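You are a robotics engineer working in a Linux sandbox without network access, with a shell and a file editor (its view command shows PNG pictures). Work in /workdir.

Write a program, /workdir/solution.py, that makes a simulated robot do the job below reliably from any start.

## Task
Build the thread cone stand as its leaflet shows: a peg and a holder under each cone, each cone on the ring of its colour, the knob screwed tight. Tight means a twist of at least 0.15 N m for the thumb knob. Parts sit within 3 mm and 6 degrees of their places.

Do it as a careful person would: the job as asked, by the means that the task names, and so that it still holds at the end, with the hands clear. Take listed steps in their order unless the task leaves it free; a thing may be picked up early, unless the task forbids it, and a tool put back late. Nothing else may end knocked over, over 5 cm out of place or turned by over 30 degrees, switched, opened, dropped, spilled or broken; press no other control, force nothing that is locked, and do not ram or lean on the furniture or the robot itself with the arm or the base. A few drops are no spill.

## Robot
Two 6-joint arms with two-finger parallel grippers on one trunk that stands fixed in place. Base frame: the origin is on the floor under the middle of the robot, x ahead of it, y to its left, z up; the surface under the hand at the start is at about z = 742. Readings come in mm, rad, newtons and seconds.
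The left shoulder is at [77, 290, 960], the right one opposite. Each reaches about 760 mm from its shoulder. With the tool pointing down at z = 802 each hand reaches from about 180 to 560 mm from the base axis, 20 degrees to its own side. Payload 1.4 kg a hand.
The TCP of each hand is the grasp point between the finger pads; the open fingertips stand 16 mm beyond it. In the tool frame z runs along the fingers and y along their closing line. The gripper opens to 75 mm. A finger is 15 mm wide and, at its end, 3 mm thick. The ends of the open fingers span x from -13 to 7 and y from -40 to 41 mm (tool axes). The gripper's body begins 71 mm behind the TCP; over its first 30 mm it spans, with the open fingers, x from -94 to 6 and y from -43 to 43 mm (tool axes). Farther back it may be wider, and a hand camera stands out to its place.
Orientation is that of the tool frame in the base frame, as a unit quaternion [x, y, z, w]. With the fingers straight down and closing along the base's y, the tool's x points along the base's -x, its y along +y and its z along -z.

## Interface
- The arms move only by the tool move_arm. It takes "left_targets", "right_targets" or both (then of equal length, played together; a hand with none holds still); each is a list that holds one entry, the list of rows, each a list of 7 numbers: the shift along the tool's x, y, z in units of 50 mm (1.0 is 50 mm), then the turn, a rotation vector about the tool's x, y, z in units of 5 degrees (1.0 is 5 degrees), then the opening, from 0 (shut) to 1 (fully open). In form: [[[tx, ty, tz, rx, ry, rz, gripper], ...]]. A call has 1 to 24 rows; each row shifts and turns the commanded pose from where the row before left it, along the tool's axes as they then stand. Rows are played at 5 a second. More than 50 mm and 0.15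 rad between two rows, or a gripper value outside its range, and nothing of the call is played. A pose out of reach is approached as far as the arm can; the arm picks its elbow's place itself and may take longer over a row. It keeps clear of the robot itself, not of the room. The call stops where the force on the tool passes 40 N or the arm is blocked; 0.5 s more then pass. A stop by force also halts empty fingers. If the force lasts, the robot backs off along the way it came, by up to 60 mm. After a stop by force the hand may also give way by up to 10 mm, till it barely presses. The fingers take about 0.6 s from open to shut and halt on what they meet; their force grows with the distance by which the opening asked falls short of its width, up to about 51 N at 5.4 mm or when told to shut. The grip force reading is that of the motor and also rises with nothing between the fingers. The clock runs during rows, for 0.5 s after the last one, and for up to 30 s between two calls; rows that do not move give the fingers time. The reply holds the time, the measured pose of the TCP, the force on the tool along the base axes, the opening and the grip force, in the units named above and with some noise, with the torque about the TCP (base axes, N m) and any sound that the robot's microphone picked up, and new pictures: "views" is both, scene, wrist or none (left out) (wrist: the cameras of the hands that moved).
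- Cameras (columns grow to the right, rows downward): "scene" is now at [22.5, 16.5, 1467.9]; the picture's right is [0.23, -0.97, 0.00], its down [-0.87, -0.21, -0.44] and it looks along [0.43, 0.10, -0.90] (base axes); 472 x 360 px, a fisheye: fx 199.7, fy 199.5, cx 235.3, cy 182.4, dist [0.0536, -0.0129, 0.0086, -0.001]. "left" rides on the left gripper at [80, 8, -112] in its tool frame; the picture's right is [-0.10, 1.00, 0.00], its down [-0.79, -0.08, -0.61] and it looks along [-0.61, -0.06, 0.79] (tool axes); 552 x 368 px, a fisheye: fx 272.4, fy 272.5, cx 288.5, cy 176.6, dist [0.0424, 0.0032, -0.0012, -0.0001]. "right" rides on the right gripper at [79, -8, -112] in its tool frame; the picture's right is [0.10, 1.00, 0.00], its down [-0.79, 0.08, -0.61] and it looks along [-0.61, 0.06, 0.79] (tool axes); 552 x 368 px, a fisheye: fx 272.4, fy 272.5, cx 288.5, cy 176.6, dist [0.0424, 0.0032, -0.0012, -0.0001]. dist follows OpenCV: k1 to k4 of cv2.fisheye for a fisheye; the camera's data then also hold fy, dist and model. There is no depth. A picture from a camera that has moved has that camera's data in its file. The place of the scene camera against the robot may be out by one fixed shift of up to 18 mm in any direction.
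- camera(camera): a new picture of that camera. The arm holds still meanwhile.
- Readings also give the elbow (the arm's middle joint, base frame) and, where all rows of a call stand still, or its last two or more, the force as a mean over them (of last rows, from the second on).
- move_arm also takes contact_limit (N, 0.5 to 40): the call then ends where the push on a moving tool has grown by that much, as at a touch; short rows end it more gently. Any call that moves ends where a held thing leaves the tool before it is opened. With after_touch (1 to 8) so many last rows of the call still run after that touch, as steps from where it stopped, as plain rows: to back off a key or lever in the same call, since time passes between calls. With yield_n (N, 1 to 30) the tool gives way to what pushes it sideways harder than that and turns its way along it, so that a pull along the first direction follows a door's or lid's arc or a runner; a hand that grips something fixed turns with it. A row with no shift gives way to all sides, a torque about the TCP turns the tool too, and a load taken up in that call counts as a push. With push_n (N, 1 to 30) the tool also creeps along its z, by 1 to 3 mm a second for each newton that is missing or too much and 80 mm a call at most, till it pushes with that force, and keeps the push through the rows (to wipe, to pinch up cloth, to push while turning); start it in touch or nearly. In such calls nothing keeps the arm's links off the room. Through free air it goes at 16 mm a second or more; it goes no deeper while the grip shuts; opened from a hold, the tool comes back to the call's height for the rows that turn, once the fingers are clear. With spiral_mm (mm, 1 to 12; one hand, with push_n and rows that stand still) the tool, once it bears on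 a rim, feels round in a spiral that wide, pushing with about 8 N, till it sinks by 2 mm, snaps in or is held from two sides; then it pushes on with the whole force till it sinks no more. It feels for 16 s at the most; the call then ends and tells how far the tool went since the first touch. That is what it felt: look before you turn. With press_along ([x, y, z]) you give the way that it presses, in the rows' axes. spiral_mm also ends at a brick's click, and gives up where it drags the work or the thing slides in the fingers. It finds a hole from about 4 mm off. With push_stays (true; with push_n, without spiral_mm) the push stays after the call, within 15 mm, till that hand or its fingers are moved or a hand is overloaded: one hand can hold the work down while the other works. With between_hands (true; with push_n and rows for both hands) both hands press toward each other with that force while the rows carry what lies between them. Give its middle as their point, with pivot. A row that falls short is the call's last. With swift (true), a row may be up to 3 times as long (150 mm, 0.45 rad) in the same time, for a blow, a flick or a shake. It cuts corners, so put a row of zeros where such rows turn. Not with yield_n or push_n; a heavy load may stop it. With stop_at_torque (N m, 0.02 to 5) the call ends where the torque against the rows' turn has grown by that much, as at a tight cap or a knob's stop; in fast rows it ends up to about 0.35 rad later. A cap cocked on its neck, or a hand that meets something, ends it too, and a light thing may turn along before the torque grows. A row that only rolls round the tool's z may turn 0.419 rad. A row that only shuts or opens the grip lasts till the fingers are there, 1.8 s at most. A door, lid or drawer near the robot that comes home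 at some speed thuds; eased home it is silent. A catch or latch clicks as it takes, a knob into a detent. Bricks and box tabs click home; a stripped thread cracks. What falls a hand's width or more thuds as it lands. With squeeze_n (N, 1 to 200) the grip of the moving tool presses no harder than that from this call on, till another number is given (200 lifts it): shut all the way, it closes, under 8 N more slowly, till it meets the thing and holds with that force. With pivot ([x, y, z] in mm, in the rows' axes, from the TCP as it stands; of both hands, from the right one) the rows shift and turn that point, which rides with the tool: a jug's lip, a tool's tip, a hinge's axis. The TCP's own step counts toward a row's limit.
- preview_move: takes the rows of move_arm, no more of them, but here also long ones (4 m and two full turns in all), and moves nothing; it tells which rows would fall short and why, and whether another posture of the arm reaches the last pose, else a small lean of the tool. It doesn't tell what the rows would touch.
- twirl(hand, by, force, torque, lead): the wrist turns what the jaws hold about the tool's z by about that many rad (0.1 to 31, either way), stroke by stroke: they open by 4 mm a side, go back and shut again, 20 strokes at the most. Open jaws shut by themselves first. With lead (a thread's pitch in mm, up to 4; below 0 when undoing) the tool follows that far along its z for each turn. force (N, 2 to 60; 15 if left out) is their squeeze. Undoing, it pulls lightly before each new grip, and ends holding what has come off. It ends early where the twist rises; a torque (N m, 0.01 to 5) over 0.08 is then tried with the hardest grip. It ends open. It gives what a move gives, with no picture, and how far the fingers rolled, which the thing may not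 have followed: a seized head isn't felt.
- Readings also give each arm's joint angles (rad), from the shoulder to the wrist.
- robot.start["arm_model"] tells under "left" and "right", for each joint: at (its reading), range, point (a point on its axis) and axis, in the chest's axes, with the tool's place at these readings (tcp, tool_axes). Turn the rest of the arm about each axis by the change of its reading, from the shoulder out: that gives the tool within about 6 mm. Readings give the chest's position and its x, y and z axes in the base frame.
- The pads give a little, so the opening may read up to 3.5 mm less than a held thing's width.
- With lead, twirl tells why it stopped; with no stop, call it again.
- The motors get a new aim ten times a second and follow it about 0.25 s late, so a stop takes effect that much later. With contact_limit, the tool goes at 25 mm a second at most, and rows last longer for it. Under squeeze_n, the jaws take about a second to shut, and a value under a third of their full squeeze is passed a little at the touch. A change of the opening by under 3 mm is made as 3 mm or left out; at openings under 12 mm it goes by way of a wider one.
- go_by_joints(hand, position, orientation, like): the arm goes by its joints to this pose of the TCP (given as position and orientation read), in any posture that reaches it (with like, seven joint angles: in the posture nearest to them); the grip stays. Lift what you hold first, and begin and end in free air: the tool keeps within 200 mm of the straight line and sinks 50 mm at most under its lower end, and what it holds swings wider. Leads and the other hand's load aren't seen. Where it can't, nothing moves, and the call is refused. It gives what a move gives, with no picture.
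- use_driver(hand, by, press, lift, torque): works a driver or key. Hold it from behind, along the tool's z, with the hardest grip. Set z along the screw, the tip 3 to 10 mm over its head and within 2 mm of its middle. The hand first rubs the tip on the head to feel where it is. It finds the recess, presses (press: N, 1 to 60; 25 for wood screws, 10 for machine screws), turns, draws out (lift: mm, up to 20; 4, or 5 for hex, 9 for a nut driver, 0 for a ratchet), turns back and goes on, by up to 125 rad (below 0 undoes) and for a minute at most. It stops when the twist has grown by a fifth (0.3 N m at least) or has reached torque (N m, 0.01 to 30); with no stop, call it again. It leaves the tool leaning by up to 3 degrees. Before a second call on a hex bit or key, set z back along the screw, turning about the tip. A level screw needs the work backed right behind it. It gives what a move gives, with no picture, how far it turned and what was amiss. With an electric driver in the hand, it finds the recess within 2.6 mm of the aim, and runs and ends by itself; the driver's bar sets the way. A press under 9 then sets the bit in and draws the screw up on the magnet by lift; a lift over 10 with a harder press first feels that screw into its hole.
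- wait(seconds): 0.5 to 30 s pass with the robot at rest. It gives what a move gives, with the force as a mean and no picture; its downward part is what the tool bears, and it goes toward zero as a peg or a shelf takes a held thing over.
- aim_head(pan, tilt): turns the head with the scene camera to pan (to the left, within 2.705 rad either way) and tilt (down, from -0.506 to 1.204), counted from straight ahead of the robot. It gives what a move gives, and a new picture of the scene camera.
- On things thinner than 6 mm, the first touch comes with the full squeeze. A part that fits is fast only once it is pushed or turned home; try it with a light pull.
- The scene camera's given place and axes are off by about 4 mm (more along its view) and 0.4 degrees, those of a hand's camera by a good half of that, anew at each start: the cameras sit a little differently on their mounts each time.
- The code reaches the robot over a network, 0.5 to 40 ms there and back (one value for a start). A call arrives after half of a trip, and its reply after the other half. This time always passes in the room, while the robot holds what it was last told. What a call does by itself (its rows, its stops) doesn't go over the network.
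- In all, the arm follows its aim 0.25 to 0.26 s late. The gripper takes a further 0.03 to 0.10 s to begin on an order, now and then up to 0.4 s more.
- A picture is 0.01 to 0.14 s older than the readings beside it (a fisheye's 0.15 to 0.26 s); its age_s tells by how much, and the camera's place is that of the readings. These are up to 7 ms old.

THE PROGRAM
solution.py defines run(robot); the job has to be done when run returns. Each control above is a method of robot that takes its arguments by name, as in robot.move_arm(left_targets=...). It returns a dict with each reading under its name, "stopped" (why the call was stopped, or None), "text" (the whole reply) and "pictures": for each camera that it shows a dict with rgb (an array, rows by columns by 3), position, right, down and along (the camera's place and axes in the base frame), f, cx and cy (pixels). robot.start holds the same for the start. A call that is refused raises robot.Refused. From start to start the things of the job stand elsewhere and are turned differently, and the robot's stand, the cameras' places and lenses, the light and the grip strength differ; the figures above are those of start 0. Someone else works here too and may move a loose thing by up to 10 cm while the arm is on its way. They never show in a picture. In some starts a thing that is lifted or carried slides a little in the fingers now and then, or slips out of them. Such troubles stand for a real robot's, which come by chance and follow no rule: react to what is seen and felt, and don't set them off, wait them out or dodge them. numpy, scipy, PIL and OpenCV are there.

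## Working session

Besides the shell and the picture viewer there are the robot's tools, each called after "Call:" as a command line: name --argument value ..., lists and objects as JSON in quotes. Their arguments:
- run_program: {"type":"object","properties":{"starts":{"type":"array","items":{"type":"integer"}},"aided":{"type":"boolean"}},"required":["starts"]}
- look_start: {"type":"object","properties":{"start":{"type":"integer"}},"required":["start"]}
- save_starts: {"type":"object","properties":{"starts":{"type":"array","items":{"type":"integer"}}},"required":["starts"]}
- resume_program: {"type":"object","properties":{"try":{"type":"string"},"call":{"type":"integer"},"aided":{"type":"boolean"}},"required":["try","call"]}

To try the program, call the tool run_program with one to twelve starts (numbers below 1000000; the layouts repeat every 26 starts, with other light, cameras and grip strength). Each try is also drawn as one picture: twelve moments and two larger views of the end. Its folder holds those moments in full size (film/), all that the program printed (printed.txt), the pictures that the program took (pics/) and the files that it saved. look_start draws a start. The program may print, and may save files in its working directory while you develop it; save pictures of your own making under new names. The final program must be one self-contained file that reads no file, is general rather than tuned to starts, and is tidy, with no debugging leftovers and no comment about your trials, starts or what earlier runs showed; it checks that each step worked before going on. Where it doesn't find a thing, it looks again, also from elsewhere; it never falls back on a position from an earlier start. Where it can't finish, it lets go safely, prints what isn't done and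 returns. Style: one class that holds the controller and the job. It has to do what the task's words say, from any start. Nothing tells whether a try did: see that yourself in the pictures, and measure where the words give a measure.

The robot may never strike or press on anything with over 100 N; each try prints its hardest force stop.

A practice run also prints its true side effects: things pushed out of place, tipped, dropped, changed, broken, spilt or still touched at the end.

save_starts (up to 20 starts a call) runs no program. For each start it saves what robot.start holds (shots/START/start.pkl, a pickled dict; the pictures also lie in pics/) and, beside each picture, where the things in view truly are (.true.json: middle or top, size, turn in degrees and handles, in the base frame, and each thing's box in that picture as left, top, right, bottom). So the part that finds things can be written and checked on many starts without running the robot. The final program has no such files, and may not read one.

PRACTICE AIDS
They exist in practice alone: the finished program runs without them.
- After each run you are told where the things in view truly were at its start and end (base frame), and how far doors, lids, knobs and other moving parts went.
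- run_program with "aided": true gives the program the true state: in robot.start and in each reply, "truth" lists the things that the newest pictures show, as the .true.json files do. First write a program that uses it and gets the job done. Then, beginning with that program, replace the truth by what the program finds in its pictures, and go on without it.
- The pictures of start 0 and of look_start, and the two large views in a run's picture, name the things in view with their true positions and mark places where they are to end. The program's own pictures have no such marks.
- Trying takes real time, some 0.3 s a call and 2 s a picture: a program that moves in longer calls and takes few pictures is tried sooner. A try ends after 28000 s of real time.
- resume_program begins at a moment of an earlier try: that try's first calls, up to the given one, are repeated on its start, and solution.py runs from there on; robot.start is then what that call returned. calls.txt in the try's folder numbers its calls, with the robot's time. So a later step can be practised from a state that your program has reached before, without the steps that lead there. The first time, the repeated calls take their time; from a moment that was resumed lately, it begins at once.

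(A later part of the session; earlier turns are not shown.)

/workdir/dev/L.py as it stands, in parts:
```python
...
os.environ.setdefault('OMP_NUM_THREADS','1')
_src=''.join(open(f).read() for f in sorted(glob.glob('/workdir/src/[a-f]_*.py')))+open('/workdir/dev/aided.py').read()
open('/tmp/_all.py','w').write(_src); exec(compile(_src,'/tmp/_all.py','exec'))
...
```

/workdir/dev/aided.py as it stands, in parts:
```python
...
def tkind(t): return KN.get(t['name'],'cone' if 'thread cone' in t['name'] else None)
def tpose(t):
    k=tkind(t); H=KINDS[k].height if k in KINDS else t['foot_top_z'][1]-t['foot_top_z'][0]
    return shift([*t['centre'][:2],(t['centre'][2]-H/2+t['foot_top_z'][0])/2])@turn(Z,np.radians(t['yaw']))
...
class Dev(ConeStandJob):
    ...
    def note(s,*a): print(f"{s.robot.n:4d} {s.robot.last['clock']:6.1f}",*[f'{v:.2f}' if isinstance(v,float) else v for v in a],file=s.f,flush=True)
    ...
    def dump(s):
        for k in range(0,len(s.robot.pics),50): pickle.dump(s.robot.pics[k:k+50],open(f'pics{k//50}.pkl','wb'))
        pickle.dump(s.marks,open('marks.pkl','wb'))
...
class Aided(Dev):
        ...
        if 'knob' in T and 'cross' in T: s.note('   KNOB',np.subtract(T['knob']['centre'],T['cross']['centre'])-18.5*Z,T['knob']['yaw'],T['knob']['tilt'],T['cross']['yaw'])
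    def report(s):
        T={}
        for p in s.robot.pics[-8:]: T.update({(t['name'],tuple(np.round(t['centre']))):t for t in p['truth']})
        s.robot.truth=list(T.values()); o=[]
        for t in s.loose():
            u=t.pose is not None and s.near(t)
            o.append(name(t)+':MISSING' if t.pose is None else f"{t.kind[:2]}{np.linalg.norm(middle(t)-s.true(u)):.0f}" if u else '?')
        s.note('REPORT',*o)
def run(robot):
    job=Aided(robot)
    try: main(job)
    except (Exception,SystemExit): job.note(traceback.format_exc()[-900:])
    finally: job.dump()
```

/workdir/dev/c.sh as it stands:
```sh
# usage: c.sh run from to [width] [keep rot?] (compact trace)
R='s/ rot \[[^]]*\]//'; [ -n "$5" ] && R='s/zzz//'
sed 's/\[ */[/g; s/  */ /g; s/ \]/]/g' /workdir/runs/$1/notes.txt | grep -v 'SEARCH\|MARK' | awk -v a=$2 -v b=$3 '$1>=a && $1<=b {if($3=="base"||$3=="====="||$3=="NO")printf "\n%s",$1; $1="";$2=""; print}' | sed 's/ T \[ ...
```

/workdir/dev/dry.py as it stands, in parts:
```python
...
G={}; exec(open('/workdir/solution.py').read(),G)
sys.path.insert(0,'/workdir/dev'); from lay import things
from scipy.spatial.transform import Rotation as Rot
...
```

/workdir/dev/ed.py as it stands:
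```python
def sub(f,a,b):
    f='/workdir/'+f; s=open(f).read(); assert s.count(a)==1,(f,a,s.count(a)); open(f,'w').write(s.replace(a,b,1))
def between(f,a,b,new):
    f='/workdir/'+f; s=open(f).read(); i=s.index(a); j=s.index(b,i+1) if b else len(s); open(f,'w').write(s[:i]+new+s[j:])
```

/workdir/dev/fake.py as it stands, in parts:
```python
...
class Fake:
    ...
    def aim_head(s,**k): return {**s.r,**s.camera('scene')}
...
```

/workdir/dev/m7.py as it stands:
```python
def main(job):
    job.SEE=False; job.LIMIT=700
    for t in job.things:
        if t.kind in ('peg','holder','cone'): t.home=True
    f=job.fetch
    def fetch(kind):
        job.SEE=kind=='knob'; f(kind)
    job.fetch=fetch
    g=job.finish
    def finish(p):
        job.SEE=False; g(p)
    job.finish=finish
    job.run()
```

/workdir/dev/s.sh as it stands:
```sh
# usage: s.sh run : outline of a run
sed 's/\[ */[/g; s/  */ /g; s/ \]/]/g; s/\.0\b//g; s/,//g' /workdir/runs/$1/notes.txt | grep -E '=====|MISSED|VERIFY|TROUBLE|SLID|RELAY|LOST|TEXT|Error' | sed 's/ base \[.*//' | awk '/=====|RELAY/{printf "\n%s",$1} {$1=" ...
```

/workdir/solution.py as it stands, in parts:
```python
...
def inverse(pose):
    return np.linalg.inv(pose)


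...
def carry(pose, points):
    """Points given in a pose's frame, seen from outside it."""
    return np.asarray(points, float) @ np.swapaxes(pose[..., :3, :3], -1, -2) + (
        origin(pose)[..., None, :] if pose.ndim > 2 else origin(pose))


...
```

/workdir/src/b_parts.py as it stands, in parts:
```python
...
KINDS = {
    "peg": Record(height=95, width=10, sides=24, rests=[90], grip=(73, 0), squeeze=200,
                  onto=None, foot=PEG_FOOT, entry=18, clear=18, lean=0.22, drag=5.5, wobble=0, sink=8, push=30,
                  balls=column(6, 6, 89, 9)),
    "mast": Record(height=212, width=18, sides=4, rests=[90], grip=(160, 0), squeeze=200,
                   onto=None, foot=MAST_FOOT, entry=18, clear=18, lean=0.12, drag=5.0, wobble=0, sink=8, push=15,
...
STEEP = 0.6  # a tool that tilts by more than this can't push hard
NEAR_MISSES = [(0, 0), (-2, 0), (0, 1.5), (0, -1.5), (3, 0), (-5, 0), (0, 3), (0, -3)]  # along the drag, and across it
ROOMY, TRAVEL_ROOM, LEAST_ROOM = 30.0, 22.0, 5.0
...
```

Call:
run_program --starts '[53,54,57,60,64,67,55,56]' --aided true

```text
start 53: the program ran to its end; ended at 141 s after 67 calls; force stops 0; side effects: cs mast is still touched; picture: runs/028_start53/film.png
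truly, at the start (base frame, mm): cone stand base middle [493.0, -108.0, 750.0], turned 0.0 degrees; spool peg middle [536.0, 248.0, 791.0], turned -102.0 degrees; cone holder middle [301.0, 113.0, 751.0], turned -100.0 degrees; red thread cone middle [478.0, -281.0, 794.0], turned 29.0 degrees; spool peg middle [526.0, 199.0, 791.0], turned -102.0 degrees; cone holder middle [274.0, -45.0, 751.0], turned -104.0 degrees; yellow thread cone middle [283.0, -241.0, 794.0], turned 38.0 degrees; spool peg middle [515.0, 150.0, 791.0], turned -102.0 degrees; cone holder middle [275.0, -119.0, 751.0], turned -177.0 degrees; green thread cone middle [489.0, -406.0, 794.0], turned -101.0 degrees; spool peg middle [505.0, 101.0, 791.0], turned -102.0 degrees; cone holder middle [623.0, 80.0, 751.0], turned 85.0 degrees; blue thread cone middle [376.0, -504.0, 794.0], turned -40.0 degrees; square mast middle [495.0, 52.0, 849.0], turned -102.0 degrees; thread guide cross middle [305.0, -378.0, 746.0], turned -180.0 degrees; thumb knob middle [494.0, 318.0, 747.0], turned 69.0 degrees
truly, at the end (base frame, mm): cone stand base middle [493.0, -108.0, 750.0], turned 0.0 degrees; spool peg middle [536.0, 248.0, 791.0], turned -102.0 degrees; cone holder middle [301.0, 113.0, 751.0], turned -100.0 degrees; red thread cone middle [478.0, -281.0, 794.0], turned 29.0 degrees; spool peg middle [525.0, 199.0, 791.0], turned -102.0 degrees; cone holder middle [274.0, -45.0, 751.0], turned -104.0 degrees; yellow thread cone middle [283.0, -241.0, 794.0], turned 38.0 degrees; spool peg middle [515.0, 150.0, 791.0], turned -102.0 degrees; cone holder middle [275.0, -119.0, 751.0], turned -177.0 degrees; green thread cone middle [489.0, -406.0, 794.0], turned -101.0 degrees; spool peg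 middle [505.0, 101.0, 791.0], turned -102.0 degrees; cone holder middle [623.0, 80.0, 751.0], turned 85.0 degrees; square mast middle [502.0, -104.0, 870.0], turned -179.0 degrees; thread guide cross middle [305.0, -378.0, 746.0], turned -180.0 degrees; thumb knob middle [494.0, 318.0, 747.0], turned 69.0 degrees; cone stand leaflet middle [769.0, -192.0, 870.0], turned -92.0 degrees

start 54: the program ran to its end; ended at 144 s after 73 calls; force stops 0; side effects: cs mast is still touched; picture: runs/028_start54/film.png
truly, at the start (base frame, mm): cone stand base middle [511.0, -31.0, 745.0], turned -179.0 degrees; spool peg middle [528.0, 335.0, 785.0], turned -89.0 degrees; cone holder middle [300.0, 184.0, 746.0], turned -1.0 degrees; red thread cone middle [561.0, -337.0, 789.0], turned -94.0 degrees; spool peg middle [529.0, 285.0, 785.0], turned -89.0 degrees; cone holder middle [309.0, 2.0, 746.0], turned 87.0 degrees; yellow thread cone middle [505.0, -196.0, 789.0], turned -163.0 degrees; spool peg middle [530.0, 235.0, 785.0], turned -89.0 degrees; cone holder middle [377.0, 121.0, 746.0], turned 64.0 degrees; green thread cone middle [305.0, -135.0, 789.0], turned 165.0 degrees; spool peg middle [531.0, 185.0, 785.0], turned -89.0 degrees; cone holder middle [650.0, 278.0, 746.0], turned 58.0 degrees; blue thread cone middle [448.0, -347.0, 789.0], turned 160.0 degrees; square mast middle [532.0, 135.0, 844.0], turned -89.0 degrees; thread guide cross middle [321.0, -353.0, 741.0], turned -163.0 degrees; thumb knob middle [389.0, 376.0, 741.0], turned 28.0 degrees
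truly, at the end (base frame, mm): cone stand base middle [511.0, -31.0, 745.0], turned -179.0 degrees; spool peg middle [527.0, 335.0, 785.0], turned -89.0 degrees; cone holder middle [300.0, 184.0, 746.0], turned -1.0 degrees; red thread cone middle [561.0, -337.0, 789.0], turned -94.0 degrees; spool peg middle [529.0, 285.0, 785.0], turned -89.0 degrees; cone holder middle [309.0, 2.0, 746.0], turned 87.0 degrees; yellow thread cone middle [505.0, -196.0, 789.0], turned -163.0 degrees; spool peg middle [530.0, 235.0, 785.0], turned -89.0 degrees; cone holder middle [377.0, 121.0, 746.0], turned 64.0 degrees; green thread cone middle [305.0, -135.0, 789.0], turned 165.0 degrees; spool peg middle [531.0, 185.0, 785.0], turned -89.0 degrees; cone holder middle [650.0, 278.0, 746.0], turned 58.0 degrees; blue thread cone middle [448.0, -347.0, 789.0], turned 160.0 degrees; square mast middle [518.0, -30.0, 864.0], turned -88.0 degrees; thread guide cross middle [321.0, -353.0, 741.0], turned -163.0 degrees; cone stand leaflet middle [731.0, -2.0, 865.0], turned -89.0 degrees

start 57: the program ran to its end; ended at 137 s after 67 calls; force stops 0; side effects: cs mast is still touched; picture: runs/028_start57/film.png
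truly, at the start (base frame, mm): cone stand base middle [429.0, -140.0, 744.0], turned 166.0 degrees; spool peg middle [592.0, 228.0, 785.0], turned -103.0 degrees; cone holder middle [635.0, -1.0, 745.0], turned -166.0 degrees; red thread cone middle [530.0, -328.0, 788.0], turned -61.0 degrees; spool peg middle [580.0, 179.0, 785.0], turned -103.0 degrees; cone holder middle [422.0, 119.0, 745.0], turned -177.0 degrees; yellow thread cone middle [570.0, -239.0, 788.0], turned 83.0 degrees; spool peg middle [569.0, 130.0, 785.0], turned -103.0 degrees; cone holder middle [463.0, 236.0, 745.0], turned -68.0 degrees; green thread cone middle [392.0, -543.0, 788.0], turned 93.0 degrees; spool peg middle [557.0, 81.0, 785.0], turned -103.0 degrees; cone holder middle [638.0, 95.0, 745.0], turned -101.0 degrees; blue thread cone middle [254.0, -264.0, 788.0], turned -147.0 degrees; square mast middle [546.0, 33.0, 843.0], turned -103.0 degrees; thread guide cross middle [397.0, -333.0, 740.0], turned 154.0 degrees; thumb knob middle [358.0, 171.0, 741.0], turned 60.0 degrees
truly, at the end (base frame, mm): cone stand base middle [429.0, -140.0, 744.0], turned 166.0 degrees; spool peg middle [591.0, 228.0, 785.0], turned -103.0 degrees; cone holder middle [635.0, -1.0, 745.0], turned -166.0 degrees; red thread cone middle [530.0, -328.0, 788.0], turned -61.0 degrees; spool peg middle [580.0, 179.0, 785.0], turned -103.0 degrees; yellow thread cone middle [570.0, -239.0, 788.0], turned 83.0 degrees; spool peg middle [568.0, 130.0, 785.0], turned -103.0 degrees; green thread cone middle [392.0, -543.0, 788.0], turned 93.0 degrees; spool peg middle [557.0, 82.0, 785.0], turned -103.0 degrees; cone holder middle [638.0, 95.0, 745.0], turned -101.0 degrees; blue thread cone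 middle [254.0, -264.0, 788.0], turned -147.0 degrees; square mast middle [421.0, -138.0, 862.0], turned -103.0 degrees; thread guide cross middle [397.0, -333.0, 740.0], turned 154.0 degrees; peg holder middle [568.0, 128.0, 744.0], turned -103.0 degrees; cone stand leaflet middle [760.0, -231.0, 864.0], turned -112.0 degrees

start 60: the program ran to its end; ended at 141 s after 68 calls; force stops 0; side effects: cs mast is still touched; picture: runs/028_start60/film.png
truly, at the start (base frame, mm): cone stand base middle [389.0, -79.0, 745.0], turned -90.0 degrees; spool peg middle [604.0, 298.0, 786.0], turned -104.0 degrees; cone holder middle [577.0, -82.0, 746.0], turned 102.0 degrees; red thread cone middle [528.0, -456.0, 789.0], turned -31.0 degrees; spool peg middle [591.0, 250.0, 786.0], turned -104.0 degrees; cone holder middle [354.0, 287.0, 746.0], turned -70.0 degrees; yellow thread cone middle [573.0, -269.0, 789.0], turned -101.0 degrees; spool peg middle [579.0, 202.0, 786.0], turned -104.0 degrees; cone holder middle [588.0, -188.0, 746.0], turned -52.0 degrees; green thread cone middle [411.0, -309.0, 789.0], turned 6.0 degrees; spool peg middle [567.0, 153.0, 786.0], turned -104.0 degrees; cone holder middle [229.0, -96.0, 746.0], turned 9.0 degrees; blue thread cone middle [646.0, -355.0, 789.0], turned 84.0 degrees; square mast middle [554.0, 105.0, 844.0], turned -104.0 degrees; thread guide cross middle [277.0, -309.0, 741.0], turned -20.0 degrees; thumb knob middle [367.0, 383.0, 742.0], turned -39.0 degrees
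truly, at the end (base frame, mm): cone stand base middle [389.0, -79.0, 745.0], turned -90.0 degrees; cone holder middle [577.0, -82.0, 746.0], turned 102.0 degrees; red thread cone middle [528.0, -456.0, 789.0], turned -31.0 degrees; yellow thread cone middle [573.0, -269.0, 789.0], turned -101.0 degrees; cone holder middle [588.0, -188.0, 746.0], turned -52.0 degrees; green thread cone middle [411.0, -309.0, 789.0], turned 6.0 degrees; cone holder middle [229.0, -96.0, 746.0], turned 9.0 degrees; blue thread cone middle [646.0, -355.0, 789.0], turned 84.0 degrees; square mast middle [389.0, -86.0, 863.0], turned 180.0 degrees; thread guide cross middle [277.0, -309.0, 741.0], turned -20.0 degrees; cone stand leaflet middle [754.0, -101.0, 865.0], turned -96.0 degrees; peg holder middle [578.0, 199.0, 745.0], turned -104.0 degrees

start 64: the program ran to its end; ended at 138 s after 66 calls; force stops 0; side effects: cs mast is still touched; picture: runs/028_start64/film.png
truly, at the start (base frame, mm): cone stand base middle [501.0, 111.0, 762.0], turned -78.0 degrees; spool peg middle [441.0, 465.0, 802.0], turned -72.0 degrees; cone holder middle [291.0, 157.0, 763.0], turned 40.0 degrees; red thread cone middle [660.0, -137.0, 806.0], turned 64.0 degrees; spool peg middle [456.0, 417.0, 802.0], turned -72.0 degrees; cone holder middle [369.0, 248.0, 763.0], turned -34.0 degrees; yellow thread cone middle [512.0, -46.0, 806.0], turned 28.0 degrees; spool peg middle [472.0, 370.0, 802.0], turned -72.0 degrees; cone holder middle [261.0, 485.0, 763.0], turned 30.0 degrees; green thread cone middle [323.0, 19.0, 806.0], turned -140.0 degrees; spool peg middle [487.0, 322.0, 802.0], turned -72.0 degrees; cone holder middle [493.0, 576.0, 763.0], turned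 112.0 degrees; blue thread cone middle [604.0, -41.0, 806.0], turned -179.0 degrees; square mast middle [502.0, 274.0, 861.0], turned -72.0 degrees; thread guide cross middle [388.0, -140.0, 758.0], turned 51.0 degrees; thumb knob middle [292.0, 299.0, 758.0], turned 28.0 degrees
truly, at the end (base frame, mm): cone stand base middle [501.0, 111.0, 762.0], turned -78.0 degrees; spool peg middle [441.0, 465.0, 802.0], turned -72.0 degrees; cone holder middle [291.0, 157.0, 763.0], turned 40.0 degrees; red thread cone middle [660.0, -137.0, 806.0], turned 64.0 degrees; spool peg middle [456.0, 417.0, 802.0], turned -72.0 degrees; cone holder middle [369.0, 248.0, 763.0], turned -34.0 degrees; yellow thread cone middle [512.0, -46.0, 806.0], turned 28.0 degrees; spool peg middle [471.0, 370.0, 802.0], turned -72.0 degrees; green thread cone middle [323.0, 19.0, 806.0], turned -140.0 degrees; spool peg middle [487.0, 322.0, 802.0], turned -72.0 degrees; cone holder middle [493.0, 576.0, 763.0], turned 112.0 degrees; blue thread cone middle [604.0, -41.0, 806.0], turned -179.0 degrees; square mast middle [508.0, 113.0, 879.0], turned -78.0 degrees; thread guide cross middle [388.0, -140.0, 758.0], turned 51.0 degrees; thumb knob middle [292.0, 299.0, 758.0], turned 28.0 degrees; cone stand leaflet middle [793.0, 143.0, 881.0], turned -79.0 degrees

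start 67: the program ran to its end; ended at 146 s after 68 calls; force stops 0; side effects: cs mast is still touched; picture: runs/028_start67/film.png
truly, at the start (base frame, mm): cone stand base middle [503.0, 52.0, 745.0], turned -176.0 degrees; spool peg middle [427.0, 408.0, 785.0], turned -78.0 degrees; cone holder middle [316.0, 235.0, 746.0], turned -133.0 degrees; red thread cone middle [300.0, -56.0, 789.0], turned 39.0 degrees; spool peg middle [438.0, 359.0, 785.0], turned -78.0 degrees; cone holder middle [321.0, 161.0, 746.0], turned -100.0 degrees; yellow thread cone middle [285.0, 52.0, 789.0], turned -166.0 degrees; spool peg middle [449.0, 310.0, 785.0], turned -78.0 degrees; cone holder middle [671.0, 302.0, 746.0], turned -160.0 degrees; green thread cone middle [586.0, -113.0, 789.0], turned -132.0 degrees; spool peg middle [459.0, 261.0, 785.0], turned -78.0 degrees; cone holder middle [271.0, 453.0, 746.0], turned 79.0 degrees; blue thread cone middle [569.0, -225.0, 789.0], turned 161.0 degrees; square mast middle [470.0, 212.0, 844.0], turned -78.0 degrees; thread guide cross middle [397.0, -215.0, 741.0], turned -135.0 degrees; thumb knob middle [318.0, 351.0, 741.0], turned -48.0 degrees
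truly, at the end (base frame, mm): cone stand base middle [503.0, 52.0, 745.0], turned -176.0 degrees; cone holder middle [316.0, 235.0, 746.0], turned -133.0 degrees; red thread cone middle [300.0, -56.0, 789.0], turned 39.0 degrees; spool peg middle [438.0, 359.0, 785.0], turned -78.0 degrees; cone holder middle [321.0, 161.0, 746.0], turned -100.0 degrees; yellow thread cone middle [285.0, 52.0, 789.0], turned -166.0 degrees; spool peg middle [448.0, 310.0, 785.0], turned -78.0 degrees; cone holder middle [671.0, 302.0, 746.0], turned -160.0 degrees; green thread cone middle [586.0, -113.0, 789.0], turned -132.0 degrees; spool peg middle [459.0, 261.0, 785.0], turned -78.0 degrees; blue thread cone middle [569.0, -225.0, 789.0], turned 161.0 degrees; square mast middle [511.0, 55.0, 864.0], turned -85.0 degrees; thread guide cross middle [397.0, -215.0, 741.0], turned -135.0 degrees; cone stand leaflet middle [791.0, 37.0, 865.0], turned -85.0 degrees; peg holder middle [449.0, 308.0, 745.0], turned -78.0 degrees

start 55: the program ran to its end; ended at 182 s after 82 calls; force stops 0; side effects: cs mast is still touched; picture: runs/028_start55/film.png
truly, at the start (base frame, mm): cone stand base middle [473.0, -258.0, 746.0], turned -102.0 degrees; spool peg middle [528.0, 88.0, 787.0], turned -120.0 degrees; cone holder middle [516.0, 198.0, 747.0], turned 115.0 degrees; red thread cone middle [543.0, -440.0, 790.0], turned 28.0 degrees; spool peg middle [503.0, 44.0, 787.0], turned -120.0 degrees; cone holder middle [322.0, 41.0, 747.0], turned 63.0 degrees; yellow thread cone middle [240.0, -308.0, 790.0], turned 164.0 degrees; spool peg middle [478.0, 1.0, 787.0], turned -120.0 degrees; cone holder middle [316.0, -215.0, 747.0], turned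 -175.0 degrees; green thread cone middle [443.0, -441.0, 790.0], turned 43.0 degrees; spool peg middle [453.0, -42.0, 787.0], turned -120.0 degrees; cone holder middle [346.0, -57.0, 747.0], turned 171.0 degrees; blue thread cone middle [237.0, -203.0, 790.0], turned 171.0 degrees; square mast middle [428.0, -86.0, 845.0], turned -120.0 degrees; thread guide cross middle [260.0, -507.0, 742.0], turned -19.0 degrees; peg holder middle [477.0, -1.0, 746.0], turned -120.0 degrees
truly, at the end (base frame, mm): cone stand base middle [473.0, -258.0, 746.0], turned -102.0 degrees; spool peg middle [528.0, 88.0, 787.0], turned -120.0 degrees; cone holder middle [516.0, 198.0, 747.0], turned 115.0 degrees; red thread cone middle [543.0, -440.0, 790.0], turned 28.0 degrees; spool peg middle [503.0, 44.0, 787.0], turned -120.0 degrees; cone holder middle [322.0, 41.0, 747.0], turned 63.0 degrees; yellow thread cone middle [240.0, -308.0, 790.0], turned 164.0 degrees; spool peg middle [478.0, 1.0, 787.0], turned -120.0 degrees; cone holder middle [316.0, -215.0, 747.0], turned -175.0 degrees; green thread cone middle [443.0, -441.0, 790.0], turned 43.0 degrees; spool peg middle [453.0, -42.0, 787.0], turned -120.0 degrees; cone holder middle [346.0, -57.0, 747.0], turned 171.0 degrees; blue thread cone middle [237.0, -203.0, 790.0], turned 171.0 degrees; square mast middle [481.0, -260.0, 864.0], turned 168.0 degrees; thread guide cross middle [260.0, -507.0, 742.0], turned -19.0 degrees; thumb knob middle [603.0, 48.0, 743.0], turned -55.0 degrees

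start 56: the program ran to its end; ended at 148 s after 70 calls; force stops 0; side effects: cs mast is still touched; picture: runs/028_start56/film.png
truly, at the start (base frame, mm): cone stand base middle [431.0, -35.0, 751.0], turned -83.0 degrees; spool peg middle [406.0, 361.0, 791.0], turned -83.0 degrees; cone holder middle [273.0, 8.0, 752.0], turned 70.0 degrees; red thread cone middle [592.0, -293.0, 795.0], turned 48.0 degrees; spool peg middle [412.0, 312.0, 791.0], turned -83.0 degrees; cone holder middle [306.0, 270.0, 752.0], turned -72.0 degrees; yellow thread cone middle [495.0, -231.0, 795.0], turned -76.0 degrees; spool peg middle [418.0, 262.0, 791.0], turned -83.0 degrees; cone holder middle [561.0, 437.0, 752.0], turned 136.0 degrees; green thread cone middle [370.0, -379.0, 795.0], turned 49.0 degrees; spool peg middle [424.0, 212.0, 791.0], turned -83.0 degrees; cone holder middle [350.0, 144.0, 752.0], turned -15.0 degrees; blue thread cone middle [614.0, -187.0, 795.0], turned -96.0 degrees; square mast middle [430.0, 163.0, 850.0], turned -83.0 degrees; thread guide cross middle [361.0, -247.0, 747.0], turned 81.0 degrees; thumb knob middle [538.0, 221.0, 747.0], turned -160.0 degrees
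truly, at the end (base frame, mm): cone stand base middle [431.0, -35.0, 751.0], turned -83.0 degrees; cone holder middle [273.0, 8.0, 752.0], turned 70.0 degrees; red thread cone middle [592.0, -293.0, 795.0], turned 48.0 degrees; cone holder middle [306.0, 270.0, 752.0], turned -72.0 degrees; yellow thread cone middle [495.0, -231.0, 795.0], turned -76.0 degrees; green thread cone middle [370.0, -379.0, 795.0], turned 49.0 degrees; cone holder middle [350.0, 144.0, 752.0], turned -15.0 degrees; blue thread cone middle [614.0, -187.0, 795.0], turned -96.0 degrees; square mast middle [430.0, -43.0, 870.0], turned -173.0 degrees; thread guide cross middle [361.0, -247.0, 747.0], turned 81.0 degrees; peg holder middle [418.0, 259.0, 751.0], turned -83.0 degrees; cone stand leaflet middle [736.0, 120.0, 871.0], turned -93.0 degrees
```

```bash
cd /workdir; tail -3 runs/028_start53/notes.txt | cut -c1-150; cat > dev/chk.py <<'E'
import ast,builtins,sys,symtable,re
src=open(sys.argv[1]).read(); top=symtable.symtable(src,'s','exec')
defined={s.get_name() for s in top.get_symbols() if s.is_assigned() or s.is_imported() or s.is_namespace()}|set(dir(builtins))
used=set()
def walk(t):
    for s in t.get_symbols():
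        if s.is_global() and s.is_referenced():
            used.add(s.get_name())
            if s.get_name() not in defined: print('UNDEFINED',s.get_name(),'in',t.get_name())
    for c in t.get_children(): walk(c)
walk(top)
tree=ast.parse(src)
have={n.name for n in ast.walk(tree) if isinstance(n,ast.FunctionDef)}|{n.attr for n in ast.walk(tree) if isinstance(n,ast.Attribute) and isinstance(n.ctx,ast.Store)}|{n.arg for n in ast.walk(tree) if isinstance(n,ast.keyword)}
for n in ast.walk(tree):
    if isinstance(n,ast.Attribute) and isinstance(n.value,ast.Name) and n.value.id in('self','spec','part','arm','found','thing') and n.attr not in have: print('NO ATTRIBUTE',n.attr,n.lineno)
for n in ast.walk(tree):
    if isinstance(n,ast.FunctionDef) and len(re.findall(r'\b'+n.name+r'\b',src))<2 and n.name not in('load','__getattr__','__init__'): print('unused',n.name)
for n in defined-set(dir(builtins))-used-{'run'}: print('unused',n)
E
cat > dev/b.sh <<'E'
cd /workdir; cat src/[a-f]_*.py dev/aided.py $1 > solution.py; python dev/chk.py solution.py
E
cat > /tmp/e.py <<'E'
import sys; sys.path.insert(0,'/workdir/dev')
from ed import *
sub('src/b_parts.py','NEAR_MISSES =','DRAGS = [0.8, 1.2, 1.6, 2.0, 2.2, 2.2, 2.2, 2.2]\nNEAR_MISSES =')
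sub('dev/aided.py','    finally: job.dump()','''    finally:
        job.robot.aim_head(pan=0,tilt=1.0); job.verdict(); job.dump()
        if job.QUIET: robot.aim_head(pan=2.7,tilt=-0.5)''')
sub('dev/aided.py','    def report(s):','''    QUIET=True
    def verdict(s):
        T=s.robot.truth; b=[t for t in T if tkind(t)=='base']
        if b: s.note('END',*[f"{tkind(t)[:4]}{carry(inverse(tpose(b[0])),t['centre']).round().astype(int).tolist()}t{t['tilt']}".replace(' ','') for t in T if tkind(t) in KINDS and np.abs(carry(inverse(tpose(b[0])),t['centre'])[:2]).max()<100])
    def report(s):''')
E
python /tmp/e.py; sh dev/b.sh dev/m7.py; wc dev/fake.py dev/dry.py; cat dev/dry.py | head -30
```

```text
                 ^^^^^
NameError: name 'DRAGS' is not defined

unused time
unused edge_marks
  29  100 1740 dev/fake.py
  22   84 1291 dev/dry.py
  51  184 3031 total
# kinematic dry run of solution.py
import pickle,sys,json,numpy as np,os
os.chdir('/tmp')
G={}; exec(open('/workdir/solution.py').read(),G)
sys.path.insert(0,'/workdir/dev'); from lay import things
from scipy.spatial.transform import Rotation as Rot
class Fake:
    def __init__(s,n):
        s.start=pickle.load(open(f'/workdir/shots/{n}/start.pkl','rb')); s.start['truth']=things(n); s.s=dict(s.start); s.t=0
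        s.P={h:(np.array(s.s[h+'_position']),Rot.from_quat(s.s[h+'_orientation']).as_matrix()) for h in('left','right')}
    def move_arm(s,**k):
        for h in s.P:
            for r in k.get(h+'_targets',[[]])[0]:
                p,R=s.P[h]; r=np.array(r); s.P[h]=(p+R@r[:3]*50,R@Rot.from_rotvec(np.radians(r[3:6]*5)).as_matrix()); s.t+=.2
                q=G['ik'](h,*s.P[h])
                if q is None: print('row out of reach',h,s.P[h][0])
                else: s.s[h+'_joint angles']=q
                s.s[h+'_position']=s.P[h][0]; s.s[h+'_orientation']=Rot.from_matrix(s.P[h][1]).as_quat(); s.s[h+'_mean force']=[0,0,0]
        s.t+=.5; s.s['clock']=s.t; return dict(s.s)
    def camera(s,camera): return {'pictures':{camera:s.start['pictures'][camera]}}
    def __getattr__(s,n): return lambda **k: dict(s.s)
f=Fake(int(sys.argv[1])); G['run'](f); print('dry ok',f.t)
```

Call:
run_program --starts '[60,54]' --aided true

```text
start 60: the program ran to its end; ended at 504 s after 281 calls; force stops 0; side effects: none; picture: runs/029_start60/film.png
truly, at the start (base frame, mm): cone stand base middle [389.0, -79.0, 745.0], turned -90.0 degrees; spool peg middle [604.0, 298.0, 786.0], turned -104.0 degrees; cone holder middle [577.0, -82.0, 746.0], turned 102.0 degrees; red thread cone middle [528.0, -456.0, 789.0], turned -31.0 degrees; spool peg middle [591.0, 250.0, 786.0], turned -104.0 degrees; cone holder middle [354.0, 287.0, 746.0], turned -70.0 degrees; yellow thread cone middle [573.0, -269.0, 789.0], turned -101.0 degrees; spool peg middle [579.0, 202.0, 786.0], turned -104.0 degrees; cone holder middle [588.0, -188.0, 746.0], turned -52.0 degrees; green thread cone middle [411.0, -309.0, 789.0], turned 6.0 degrees; spool peg middle [567.0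, 153.0, 786.0], turned -104.0 degrees; cone holder middle [229.0, -96.0, 746.0], turned 9.0 degrees; blue thread cone middle [646.0, -355.0, 789.0], turned 84.0 degrees; square mast middle [554.0, 105.0, 844.0], turned -104.0 degrees; thread guide cross middle [277.0, -309.0, 741.0], turned -20.0 degrees; thumb knob middle [367.0, 383.0, 742.0], turned -39.0 degrees
truly, at the end (base frame, mm): cone stand base middle [389.0, -79.0, 745.0], turned -90.0 degrees; cone holder middle [577.0, -82.0, 746.0], turned 102.0 degrees; red thread cone middle [528.0, -456.0, 789.0], turned -31.0 degrees; yellow thread cone middle [573.0, -269.0, 789.0], turned -101.0 degrees; cone holder middle [588.0, -188.0, 746.0], turned -52.0 degrees; green thread cone middle [411.0, -309.0, 789.0], turned 6.0 degrees; cone holder middle [229.0, -96.0, 746.0], turned 9.0 degrees; blue thread cone middle [646.0, -355.0, 789.0], turned 84.0 degrees; square mast middle [390.0, -79.0, 846.0], turned 180.0 degrees; thread guide cross middle [390.0, -78.0, 934.0], turned -90.0 degrees; thumb knob middle [390.0, -79.0, 953.0], turned -69.0 degrees
The stand is built.

start 54: the program ran to its end; ended at 602 s after 347 calls; force stops 0; side effects: none; picture: runs/029_start54/film.png
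truly, at the start (base frame, mm): cone stand base middle [511.0, -31.0, 745.0], turned -179.0 degrees; spool peg middle [528.0, 335.0, 785.0], turned -89.0 degrees; cone holder middle [300.0, 184.0, 746.0], turned -1.0 degrees; red thread cone middle [561.0, -337.0, 789.0], turned -94.0 degrees; spool peg middle [529.0, 285.0, 785.0], turned -89.0 degrees; cone holder middle [309.0, 2.0, 746.0], turned 87.0 degrees; yellow thread cone middle [505.0, -196.0, 789.0], turned -163.0 degrees; spool peg middle [530.0, 235.0, 785.0], turned -89.0 degrees; cone holder middle [377.0, 121.0, 746.0], turned 64.0 degrees; green thread cone middle [305.0, -135.0, 789.0], turned 165.0 degrees; spool peg middle [531.0, 185.0, 785.0], turned -89.0 degrees; cone holder middle [650.0, 278.0, 746.0], turned 58.0 degrees; blue thread cone middle [448.0, -347.0, 789.0], turned 160.0 degrees; square mast middle [532.0, 135.0, 844.0], turned -89.0 degrees; thread guide cross middle [321.0, -353.0, 741.0], turned -163.0 degrees; thumb knob middle [389.0, 376.0, 741.0], turned 28.0 degrees
truly, at the end (base frame, mm): cone stand base middle [511.0, -31.0, 745.0], turned -179.0 degrees; red thread cone middle [561.0, -337.0, 789.0], turned -94.0 degrees; cone holder middle [309.0, 2.0, 746.0], turned 87.0 degrees; yellow thread cone middle [505.0, -196.0, 789.0], turned -163.0 degrees; green thread cone middle [305.0, -135.0, 789.0], turned 165.0 degrees; blue thread cone middle [448.0, -347.0, 789.0], turned 160.0 degrees; square mast middle [511.0, -31.0, 846.0], turned -89.0 degrees; thread guide cross middle [511.0, -32.0, 934.0], turned -91.0 degrees; thumb knob middle [511.0, -31.0, 952.0], turned 3.0 degrees
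The stand is built.
```

```bash
cd /workdir; for s in 60 54; do r=029_start$s; a=$(grep '===== cross' runs/$r/notes.txt | awk '{print $1}'); b=$(grep 'FINISH knob' runs/$r/notes.txt | head -1| awk '{print $1}'); sh dev/c.sh $r $((a+1)) $((b+8)) 95; done; grep -i 'knob\|went\|thread' runs/029_start60/*.txt | grep -v notes.txt | cut -c1-200 | head -5; ls runs/029_start60
```

```text
 inspect [0.2 -0.8 0.2] 0.85 0.86 err [4 0.4 -0.2] tilt 0/0; gripped [0.2 -0 0] 27.00 51.90; hold [-0.7 -0.2 -0.2] [-0 -0.1 -0.2] 0.86 0.75 err [3.6 1 0.6] tilt 0.5/1 -> [3.6 0.2 0.4] ti; bring cross 31.02 [1 0 -0];
88 base 0.53 0.48 [0.8 3.3 -0.1] [-0 0 0.1]; hold [-0 -0 -0] [-0.1 0 0] 0.87 0.75 err [-1.6 -1 -0.2] tilt 0.3/0 -> [-1.6 -1 -0.3] tilt 0.2; onto [-1.3 -0.2 -0] 0.76 0.94 err [0 0 0] tilt 0/0 -> [-0.7 -0.1 -0] tilt 0.4/0; hover [-0.1 -0.1 14.1]; hover [-0.3 0.7 4.9]; touch [-0.4 0.6 -3.9] F [-1.7 -1.1 -1.7]; drag 0.8 [4.3 0.3 -3.2]; upright [5.8 2.2 -10.7]; push 10 [1.2 -0.8 2.7] F [-4.2 -4 4]; eased [1.3 -1.6 3.7] F [1.5 -0.2 0.8];
102 base 0.47 0.37 [0.5 -0.7 -0.4] [0 0 -0.1]; VERIFY cross 3.65 [-0.9 -0.7 0.8] 0.91 0.84 true [0 0 0] tilt 0 base [389 -79 745] -90;
102 ===== knob left 30.00 40.60 [380.1 381.4 742] None; inspect [-0.6 -0.8 -2.1] 0.95 1.00 err [-1.5 -0.1 -2.2] tilt 0/0; gripped [0.7 0.8 1.1] 29.00 52.20; hold [0.5 -0 0.3] [0 -0 -0] 0.86 0.82 err [-1.2 0.5 -1.3] tilt 0.7/1 -> [-0.7 0.6 -1] tilt 0.; bring knob 30.15 [-1 0 0];
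112 base 0.21 0.16 [1 -1.1 0.7] [0 -0 0.1]; hold [0.1 0 0] [0 -0 0] 0.93 0.82 err [-0.2 -0.2 -2.3] tilt 0.2/1 -> [-0.1 -0.2 -2.3] tilt 0.; onto [-0.7 0.2 -0.7] 0.84 0.92 err [0 0 0.8] tilt 0/0 -> [-0.7 0.2 0.1] tilt 0.2/0; hover [-3 -0.5 4.3]; R [-4 -0 15]; touch [-7.3 0.9 -2.8] F [2.9 -5.8 4]; R [-9 2 8]; drag 0.8 [0.3 -0.4 -0.1]; R [-7 1 8]; drag 1.2 [2.2 0.8 -0.3]; R [-7 1 8]; drag 1.6 [5.5 -0.6 0.3]; R [-6 -0 8]; drag 2 [11.8 3.7 0.9]; R [1 0 9]; drag 2.2 [12.3 0.7 0.8]; R [2 -0 9]; drag 2.2 [11.9 0.8 1.2]; R [1 0 9]; drag 2.2 [12.5 0.9 0.8]; R [1 -0 9]; drag 2.2 [12.4 1.4 0.9]; R [1 -0 9]; upright [12.8 0.2 -2]; R [1 0 7]; push 4 [9.3 -0.2 7.2] F [1.1 -1.7 2.6]; R [1 1 7]; turned [-1.2 -7.5 6.8] F [-2.1 0.4 -0.4]; R [-1 -1 6];
157 NO BASE 0.08 0.04; VERIFY knob 6.83 [-0.2 0.4 4] 0.92 1.00 true [0 0 5.5] tilt 0 base [389 -79 745] -90;
157 ===== FINISH knob right 10.00 91.29;
162 base 0.53 0.46 [-4.7 0.9 -0.3] [-0.1 0.1 0]; VERIFY knob 3.98 [0.4 0.2 3.4] 0.81 1.00 true [0 0 5.5] tilt 0 base [389 -79 745] -90; gripped [0.7 -0.4 1.1] 29.50 7.20;
 inspect [-0.2 1.6 1] 0.81 0.95 err [-2.1 -3.4 1] tilt 0/0; gripped [-0.3 0 -0.5] 27.20 60.30; hold [-0.6 0.4 -0.4] [-0 0 -0] 0.88 0.92 err [-1.9 -3.6 1.4] tilt 0.7/1 -> [-1.7 -2.9 1] tilt; bring cross 30.71 [-1 -0 0];
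91 NO BASE 0.00 0.00; hold [-0 0.1 0] [0 -0 0] 0.80 0.92 err [-11.4 -2.6 5.7] tilt 0.2/1 -> [-11.4 -2.5 5.7] tilt 0; onto [-6.4 -2.4 -0.1] 0.79 0.72 err [0 0 0] tilt 0/0 -> [-3.4 -1.3 -0.1] tilt 1.9/0; hover [0.7 0.1 16]; MISSED;
100 NO BASE 0.00 0.03; hold [0.1 -0 -0] [0 -0 0.1] 0.81 0.92 err [-8.6 -3.8 5] tilt 0.3/0 -> [-8.5 -3.8 4.9] tilt 0.; onto [-4.1 -4.2 -0.1] 0.82 0.73 err [0 0 0] tilt 0/0 -> [-2.2 -2.3 -0] tilt 1.6/0; hover [-1 0.1 14.7]; MISSED;
107 NO BASE 0.00 0.02; hold [-0 -0 0] [0 -0 0.1] 0.80 0.92 err [-8.1 -3.2 4.9] tilt 0.4/0 -> [-8.2 -3.2 4.9] tilt 0.; onto [-3.8 -4.1 -0.1] 0.82 0.72 err [0 0 0] tilt 0/0 -> [-2 -2.3 -0.1] tilt 1.5/0; hover [-0.1 -0.8 15]; hover [0.6 0.4 5.8]; touch [-0.2 0.7 0.2] F [-0.4 -0.9 2]; drag 0.8 [4.6 -0.9 0.3]; drag 1.2 [10.5 3.3 0]; drag 1.6 [11.3 -1.2 0.5]; drag 2 [10.1 0.6 -7.2]; upright [0.6 0.2 -13.5]; push 10 [1.1 0.8 3.5] F [-0.4 -0.9 9.4]; eased [0.8 1.3 2] F [-7.1 -4.1 -1.9];
126 NO BASE 0.00 0.04; VERIFY cross 0.00 [-4.6 -3 2.5] 0.84 0.92 true [0 0 -0] tilt 0 base [511 -31 745] -179;
126 ===== knob left 40.00 39.09 [408.4 372.4 742] None; inspect [1 1.9 -1.3] 0.97 1.00 err [1.7 -0.3 -0.8] tilt 0/0; gripped [1 0.6 -1.2] 28.80 59.90; hold [0.1 0.3 0.6] [0 -0.1 -0] 0.92 0.85 err [1.3 -0.1 -1] tilt 0.6/0 -> [1.3 0.2 -0.4] tilt ; bring knob 28.99 [-1 -0 0];
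136 NO BASE 0.00 0.00; hold [-0.2 0 -0] [0 -0.1 0] 0.94 0.85 err [-2.1 -0.9 -0.3] tilt 0.2/0 -> [-2.2 -0.9 -0.3] til; onto [-1.6 -0.9 -2.1] 0.81 0.88 err [0 0 2.5] tilt 0/0 -> [-1.6 -0.8 0.4] tilt 0.4/0; hover [-3.1 0.5 5.2]; R [-3 1 15]; touch [-6 1.1 -1.3] F [-0.3 1.2 1.3]; R [-6 0 8]; drag 0.8 [-1.7 -0.3 0]; R [-3 -0 9]; drag 1.2 [1.6 1.4 0.7]; R [-2 -0 9]; drag 1.6 [5.1 -0.2 0.8]; R [-1 -0 9]; drag 2 [9.7 2.3 1]; R [1 -0 9]; drag 2.2 [9 0.1 0.9]; R [1 -0 9]; drag 2.2 [9.4 2.6 1.1]; R [1 -0 9]; drag 2.2 [10.2 -0.9 1.2]; R [1 -1 9]; drag 2.2 [10.3 1.7 1.3]; R [1 -0 9]; upright [7.4 -0.1 -1.9]; R [1 1 6]; push 4 [4.7 -1.1 7.3] F [1 -0.3 1.8]; R [1 -0 6]; turned [-0.3 -3.8 7.2] F [-3.1 0.6 0.1]; R [0 -0 6];
182 NO BASE 0.00 0.00; VERIFY knob 7.33 [-2.9 -0.7 6.2] 0.92 1.00 true [0 0 5.5] tilt 0 base [511 -31 745] -179;
182 ===== FINISH knob right 60.00 34.94;
187 NO BASE 0.00 0.00; VERIFY knob 6.17 [-0.3 -0.3 8.3] 0.32 1.00 true [0 0 5.5] tilt 0 base [511 -31 745] -179;
calls.txt
film
film.png
marks.pkl
notes.txt
pics
pics0.pkl
pics1.pkl
printed.txt
solution.py
```

```bash
cd /workdir; grep -h 'calibrated' runs/027_*/notes.txt runs/028_start5[56]/notes.txt | sed 's/  */ /g' | cut -c1-100; grep ' base \| cal \|stations' runs/029_start54/notes.txt | grep -v VERIFY | sed 's/  */ /g' | cut -c1-90 | awk '{$2="";printf "%s;",$0}'; echo; sh dev/s.sh 029_start54 300 | tail -4
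```

```text
 17 33.5 calibrated 6 0.59 [-0. 0.4 -0.3 1.4 -0. -2.7] [6.5 5. 4.8]
 32 62.9 calibrated 7 0.74 [-0. 0.7 -0.2 1.7 -2.6 4.2] [12.8 -2.2 4. ]
 17 35.4 calibrated 7 0.63 [ 0.1 0.1 -0.2 3.5 -2. -0.7] [37. 6.6 8.3]
 32 64.1 calibrated 7 1.34 [-0.2 0.5 -0.1 -6.2 0.1 -1.3] [-13. 4.2 17.8]
 17 33.8 calibrated 7 0.78 [-0. -0.2 -0.6 -0.6 1.5 1.2] [-0.6 -4.8 7.3]
 33 63.7 calibrated 7 0.70 [ 0.2 0.5 -0.1 1.3 0.2 -0.9] [13.6 -4.4 9.8]
 17 34.1 calibrated 7 0.78 [ 0. 0.3 0.1 1.4 0.5 -1.4] [14.6 13.6 -3.2]
 33 65.2 calibrated 7 0.79 [-0. 0.8 0.2 1. -0.7 -2.3] [14.9 12.4 -1. ]
 17 34.0 calibrated 7 0.87 [ 0.1 0.1 -0.2 2.6 1.3 3.6] [23.1 -0.2 10. ]
 32 64.2 calibrated 7 0.90 [ 0. 0.3 0.1 4.1 -0.5 -3.1] [31.1 -3.8 7.9]
 18 34.2 calibrated 7 0.90 [-0.1 0.5 -0.2 -2.3 1.1 -1.6] [ -5.1 -13.7 2.3]
 34 65.0 calibrated 7 0.91 [ 0.1 -0. 0.5 -1.2 0.2 3.8] [ 8.9 -13.9 1.1]
 17 32.3 calibrated 7 0.61 [-0.1 0.2 -0.2 -0.9 0.7 -0.3] [ 8.6 -15.9 -4. ]
 32 60.4 calibrated 7 0.84 [ 0.1 -0.1 0.4 1. -0.9 -0.8] [ 25.3 -15.1 -7.7]
 17 34.5 calibrated 7 0.76 [-0. 0.1 -0.2 0.8 -0.8 -0.5] [17.5 12.6 10.9]
 32 63.4 calibrated 7 0.99 [-0.1 0.3 -0.3 -2.9 -1.9 -5. ] [ 0.2 12.8 11.9]
 17 31.5 calibrated 4 0.43 [-0.2 0. 0.1 0.8 -1.1 2.5] [-3.6 13.5 11. ]
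 33 60.1 calibrated 6 0.80 [-0.2 -0.1 -0.1 1.1 -1.1 1.9] [-5.9 10.4 9.6]
 48 87.7 calibrated 7 0.72 [ 0.1 0.1 -0.2 1.5 -1.9 -1. ] [4.3 6.1 8.3]
 17 35.4 calibrated 7 0.66 [ 0. 0.2 -0.1 1.1 -0.9 -1.1] [20.8 10.3 4. ]
 33 64.7 calibrated 7 1.03 [ 0. -0.2 -0.2 4.1 0. 1.7] [29.5 7.9 -0.7]
3  SEARCH base False [526.6 -35.2 755. ] 1.00 0.76 1.00;3  stations 395 [7. 7.5 8.4 7.3 6.4 5.9 7. ];5  cal left 0.82;7  cal left 0.86;9  cal left 0.86;11  cal left 0.88;13  cal left 0.71;15  cal left 0.80;17  cal left 0.91;17  stations 570 [6.6 6.9 6.5 7.4 6.6 6.6 6.7];20  cal right 0.96;22  cal right 0.88;24  cal right 1.00;26  cal right 0.85;28  cal right 0.99;30  cal right 0.89;32  cal right 0.92;65  base 0.27 0.22 [-0.9 3. 1. ] [ 0.1 -0. 0.1];
81 cross right 35.00 39.78 [333.5 -359. 742.] None; MISSED; MISSED; V 0.00 [-4.6 -3. 2.5] 0.84 0.92 true [0. 0. -0.] tilt 0;
126 knob left 40.00 39.09 [408.4 372.4 742.] None; V 7.33 [-2.9 -0.7 6.2] 0.92 1.00 true [0. 0. 5.5] tilt 0;
182 FINISH knob right 60.00 34.94; V 6.17 [-0.3 -0.3 8.3] 0.32 1.00 true [0. 0. 5.5] tilt 0; V 0.00 [-2.8 0.6 -0.6] 0.99 1.00 true [0. 0. -0.5] tilt 0;
```

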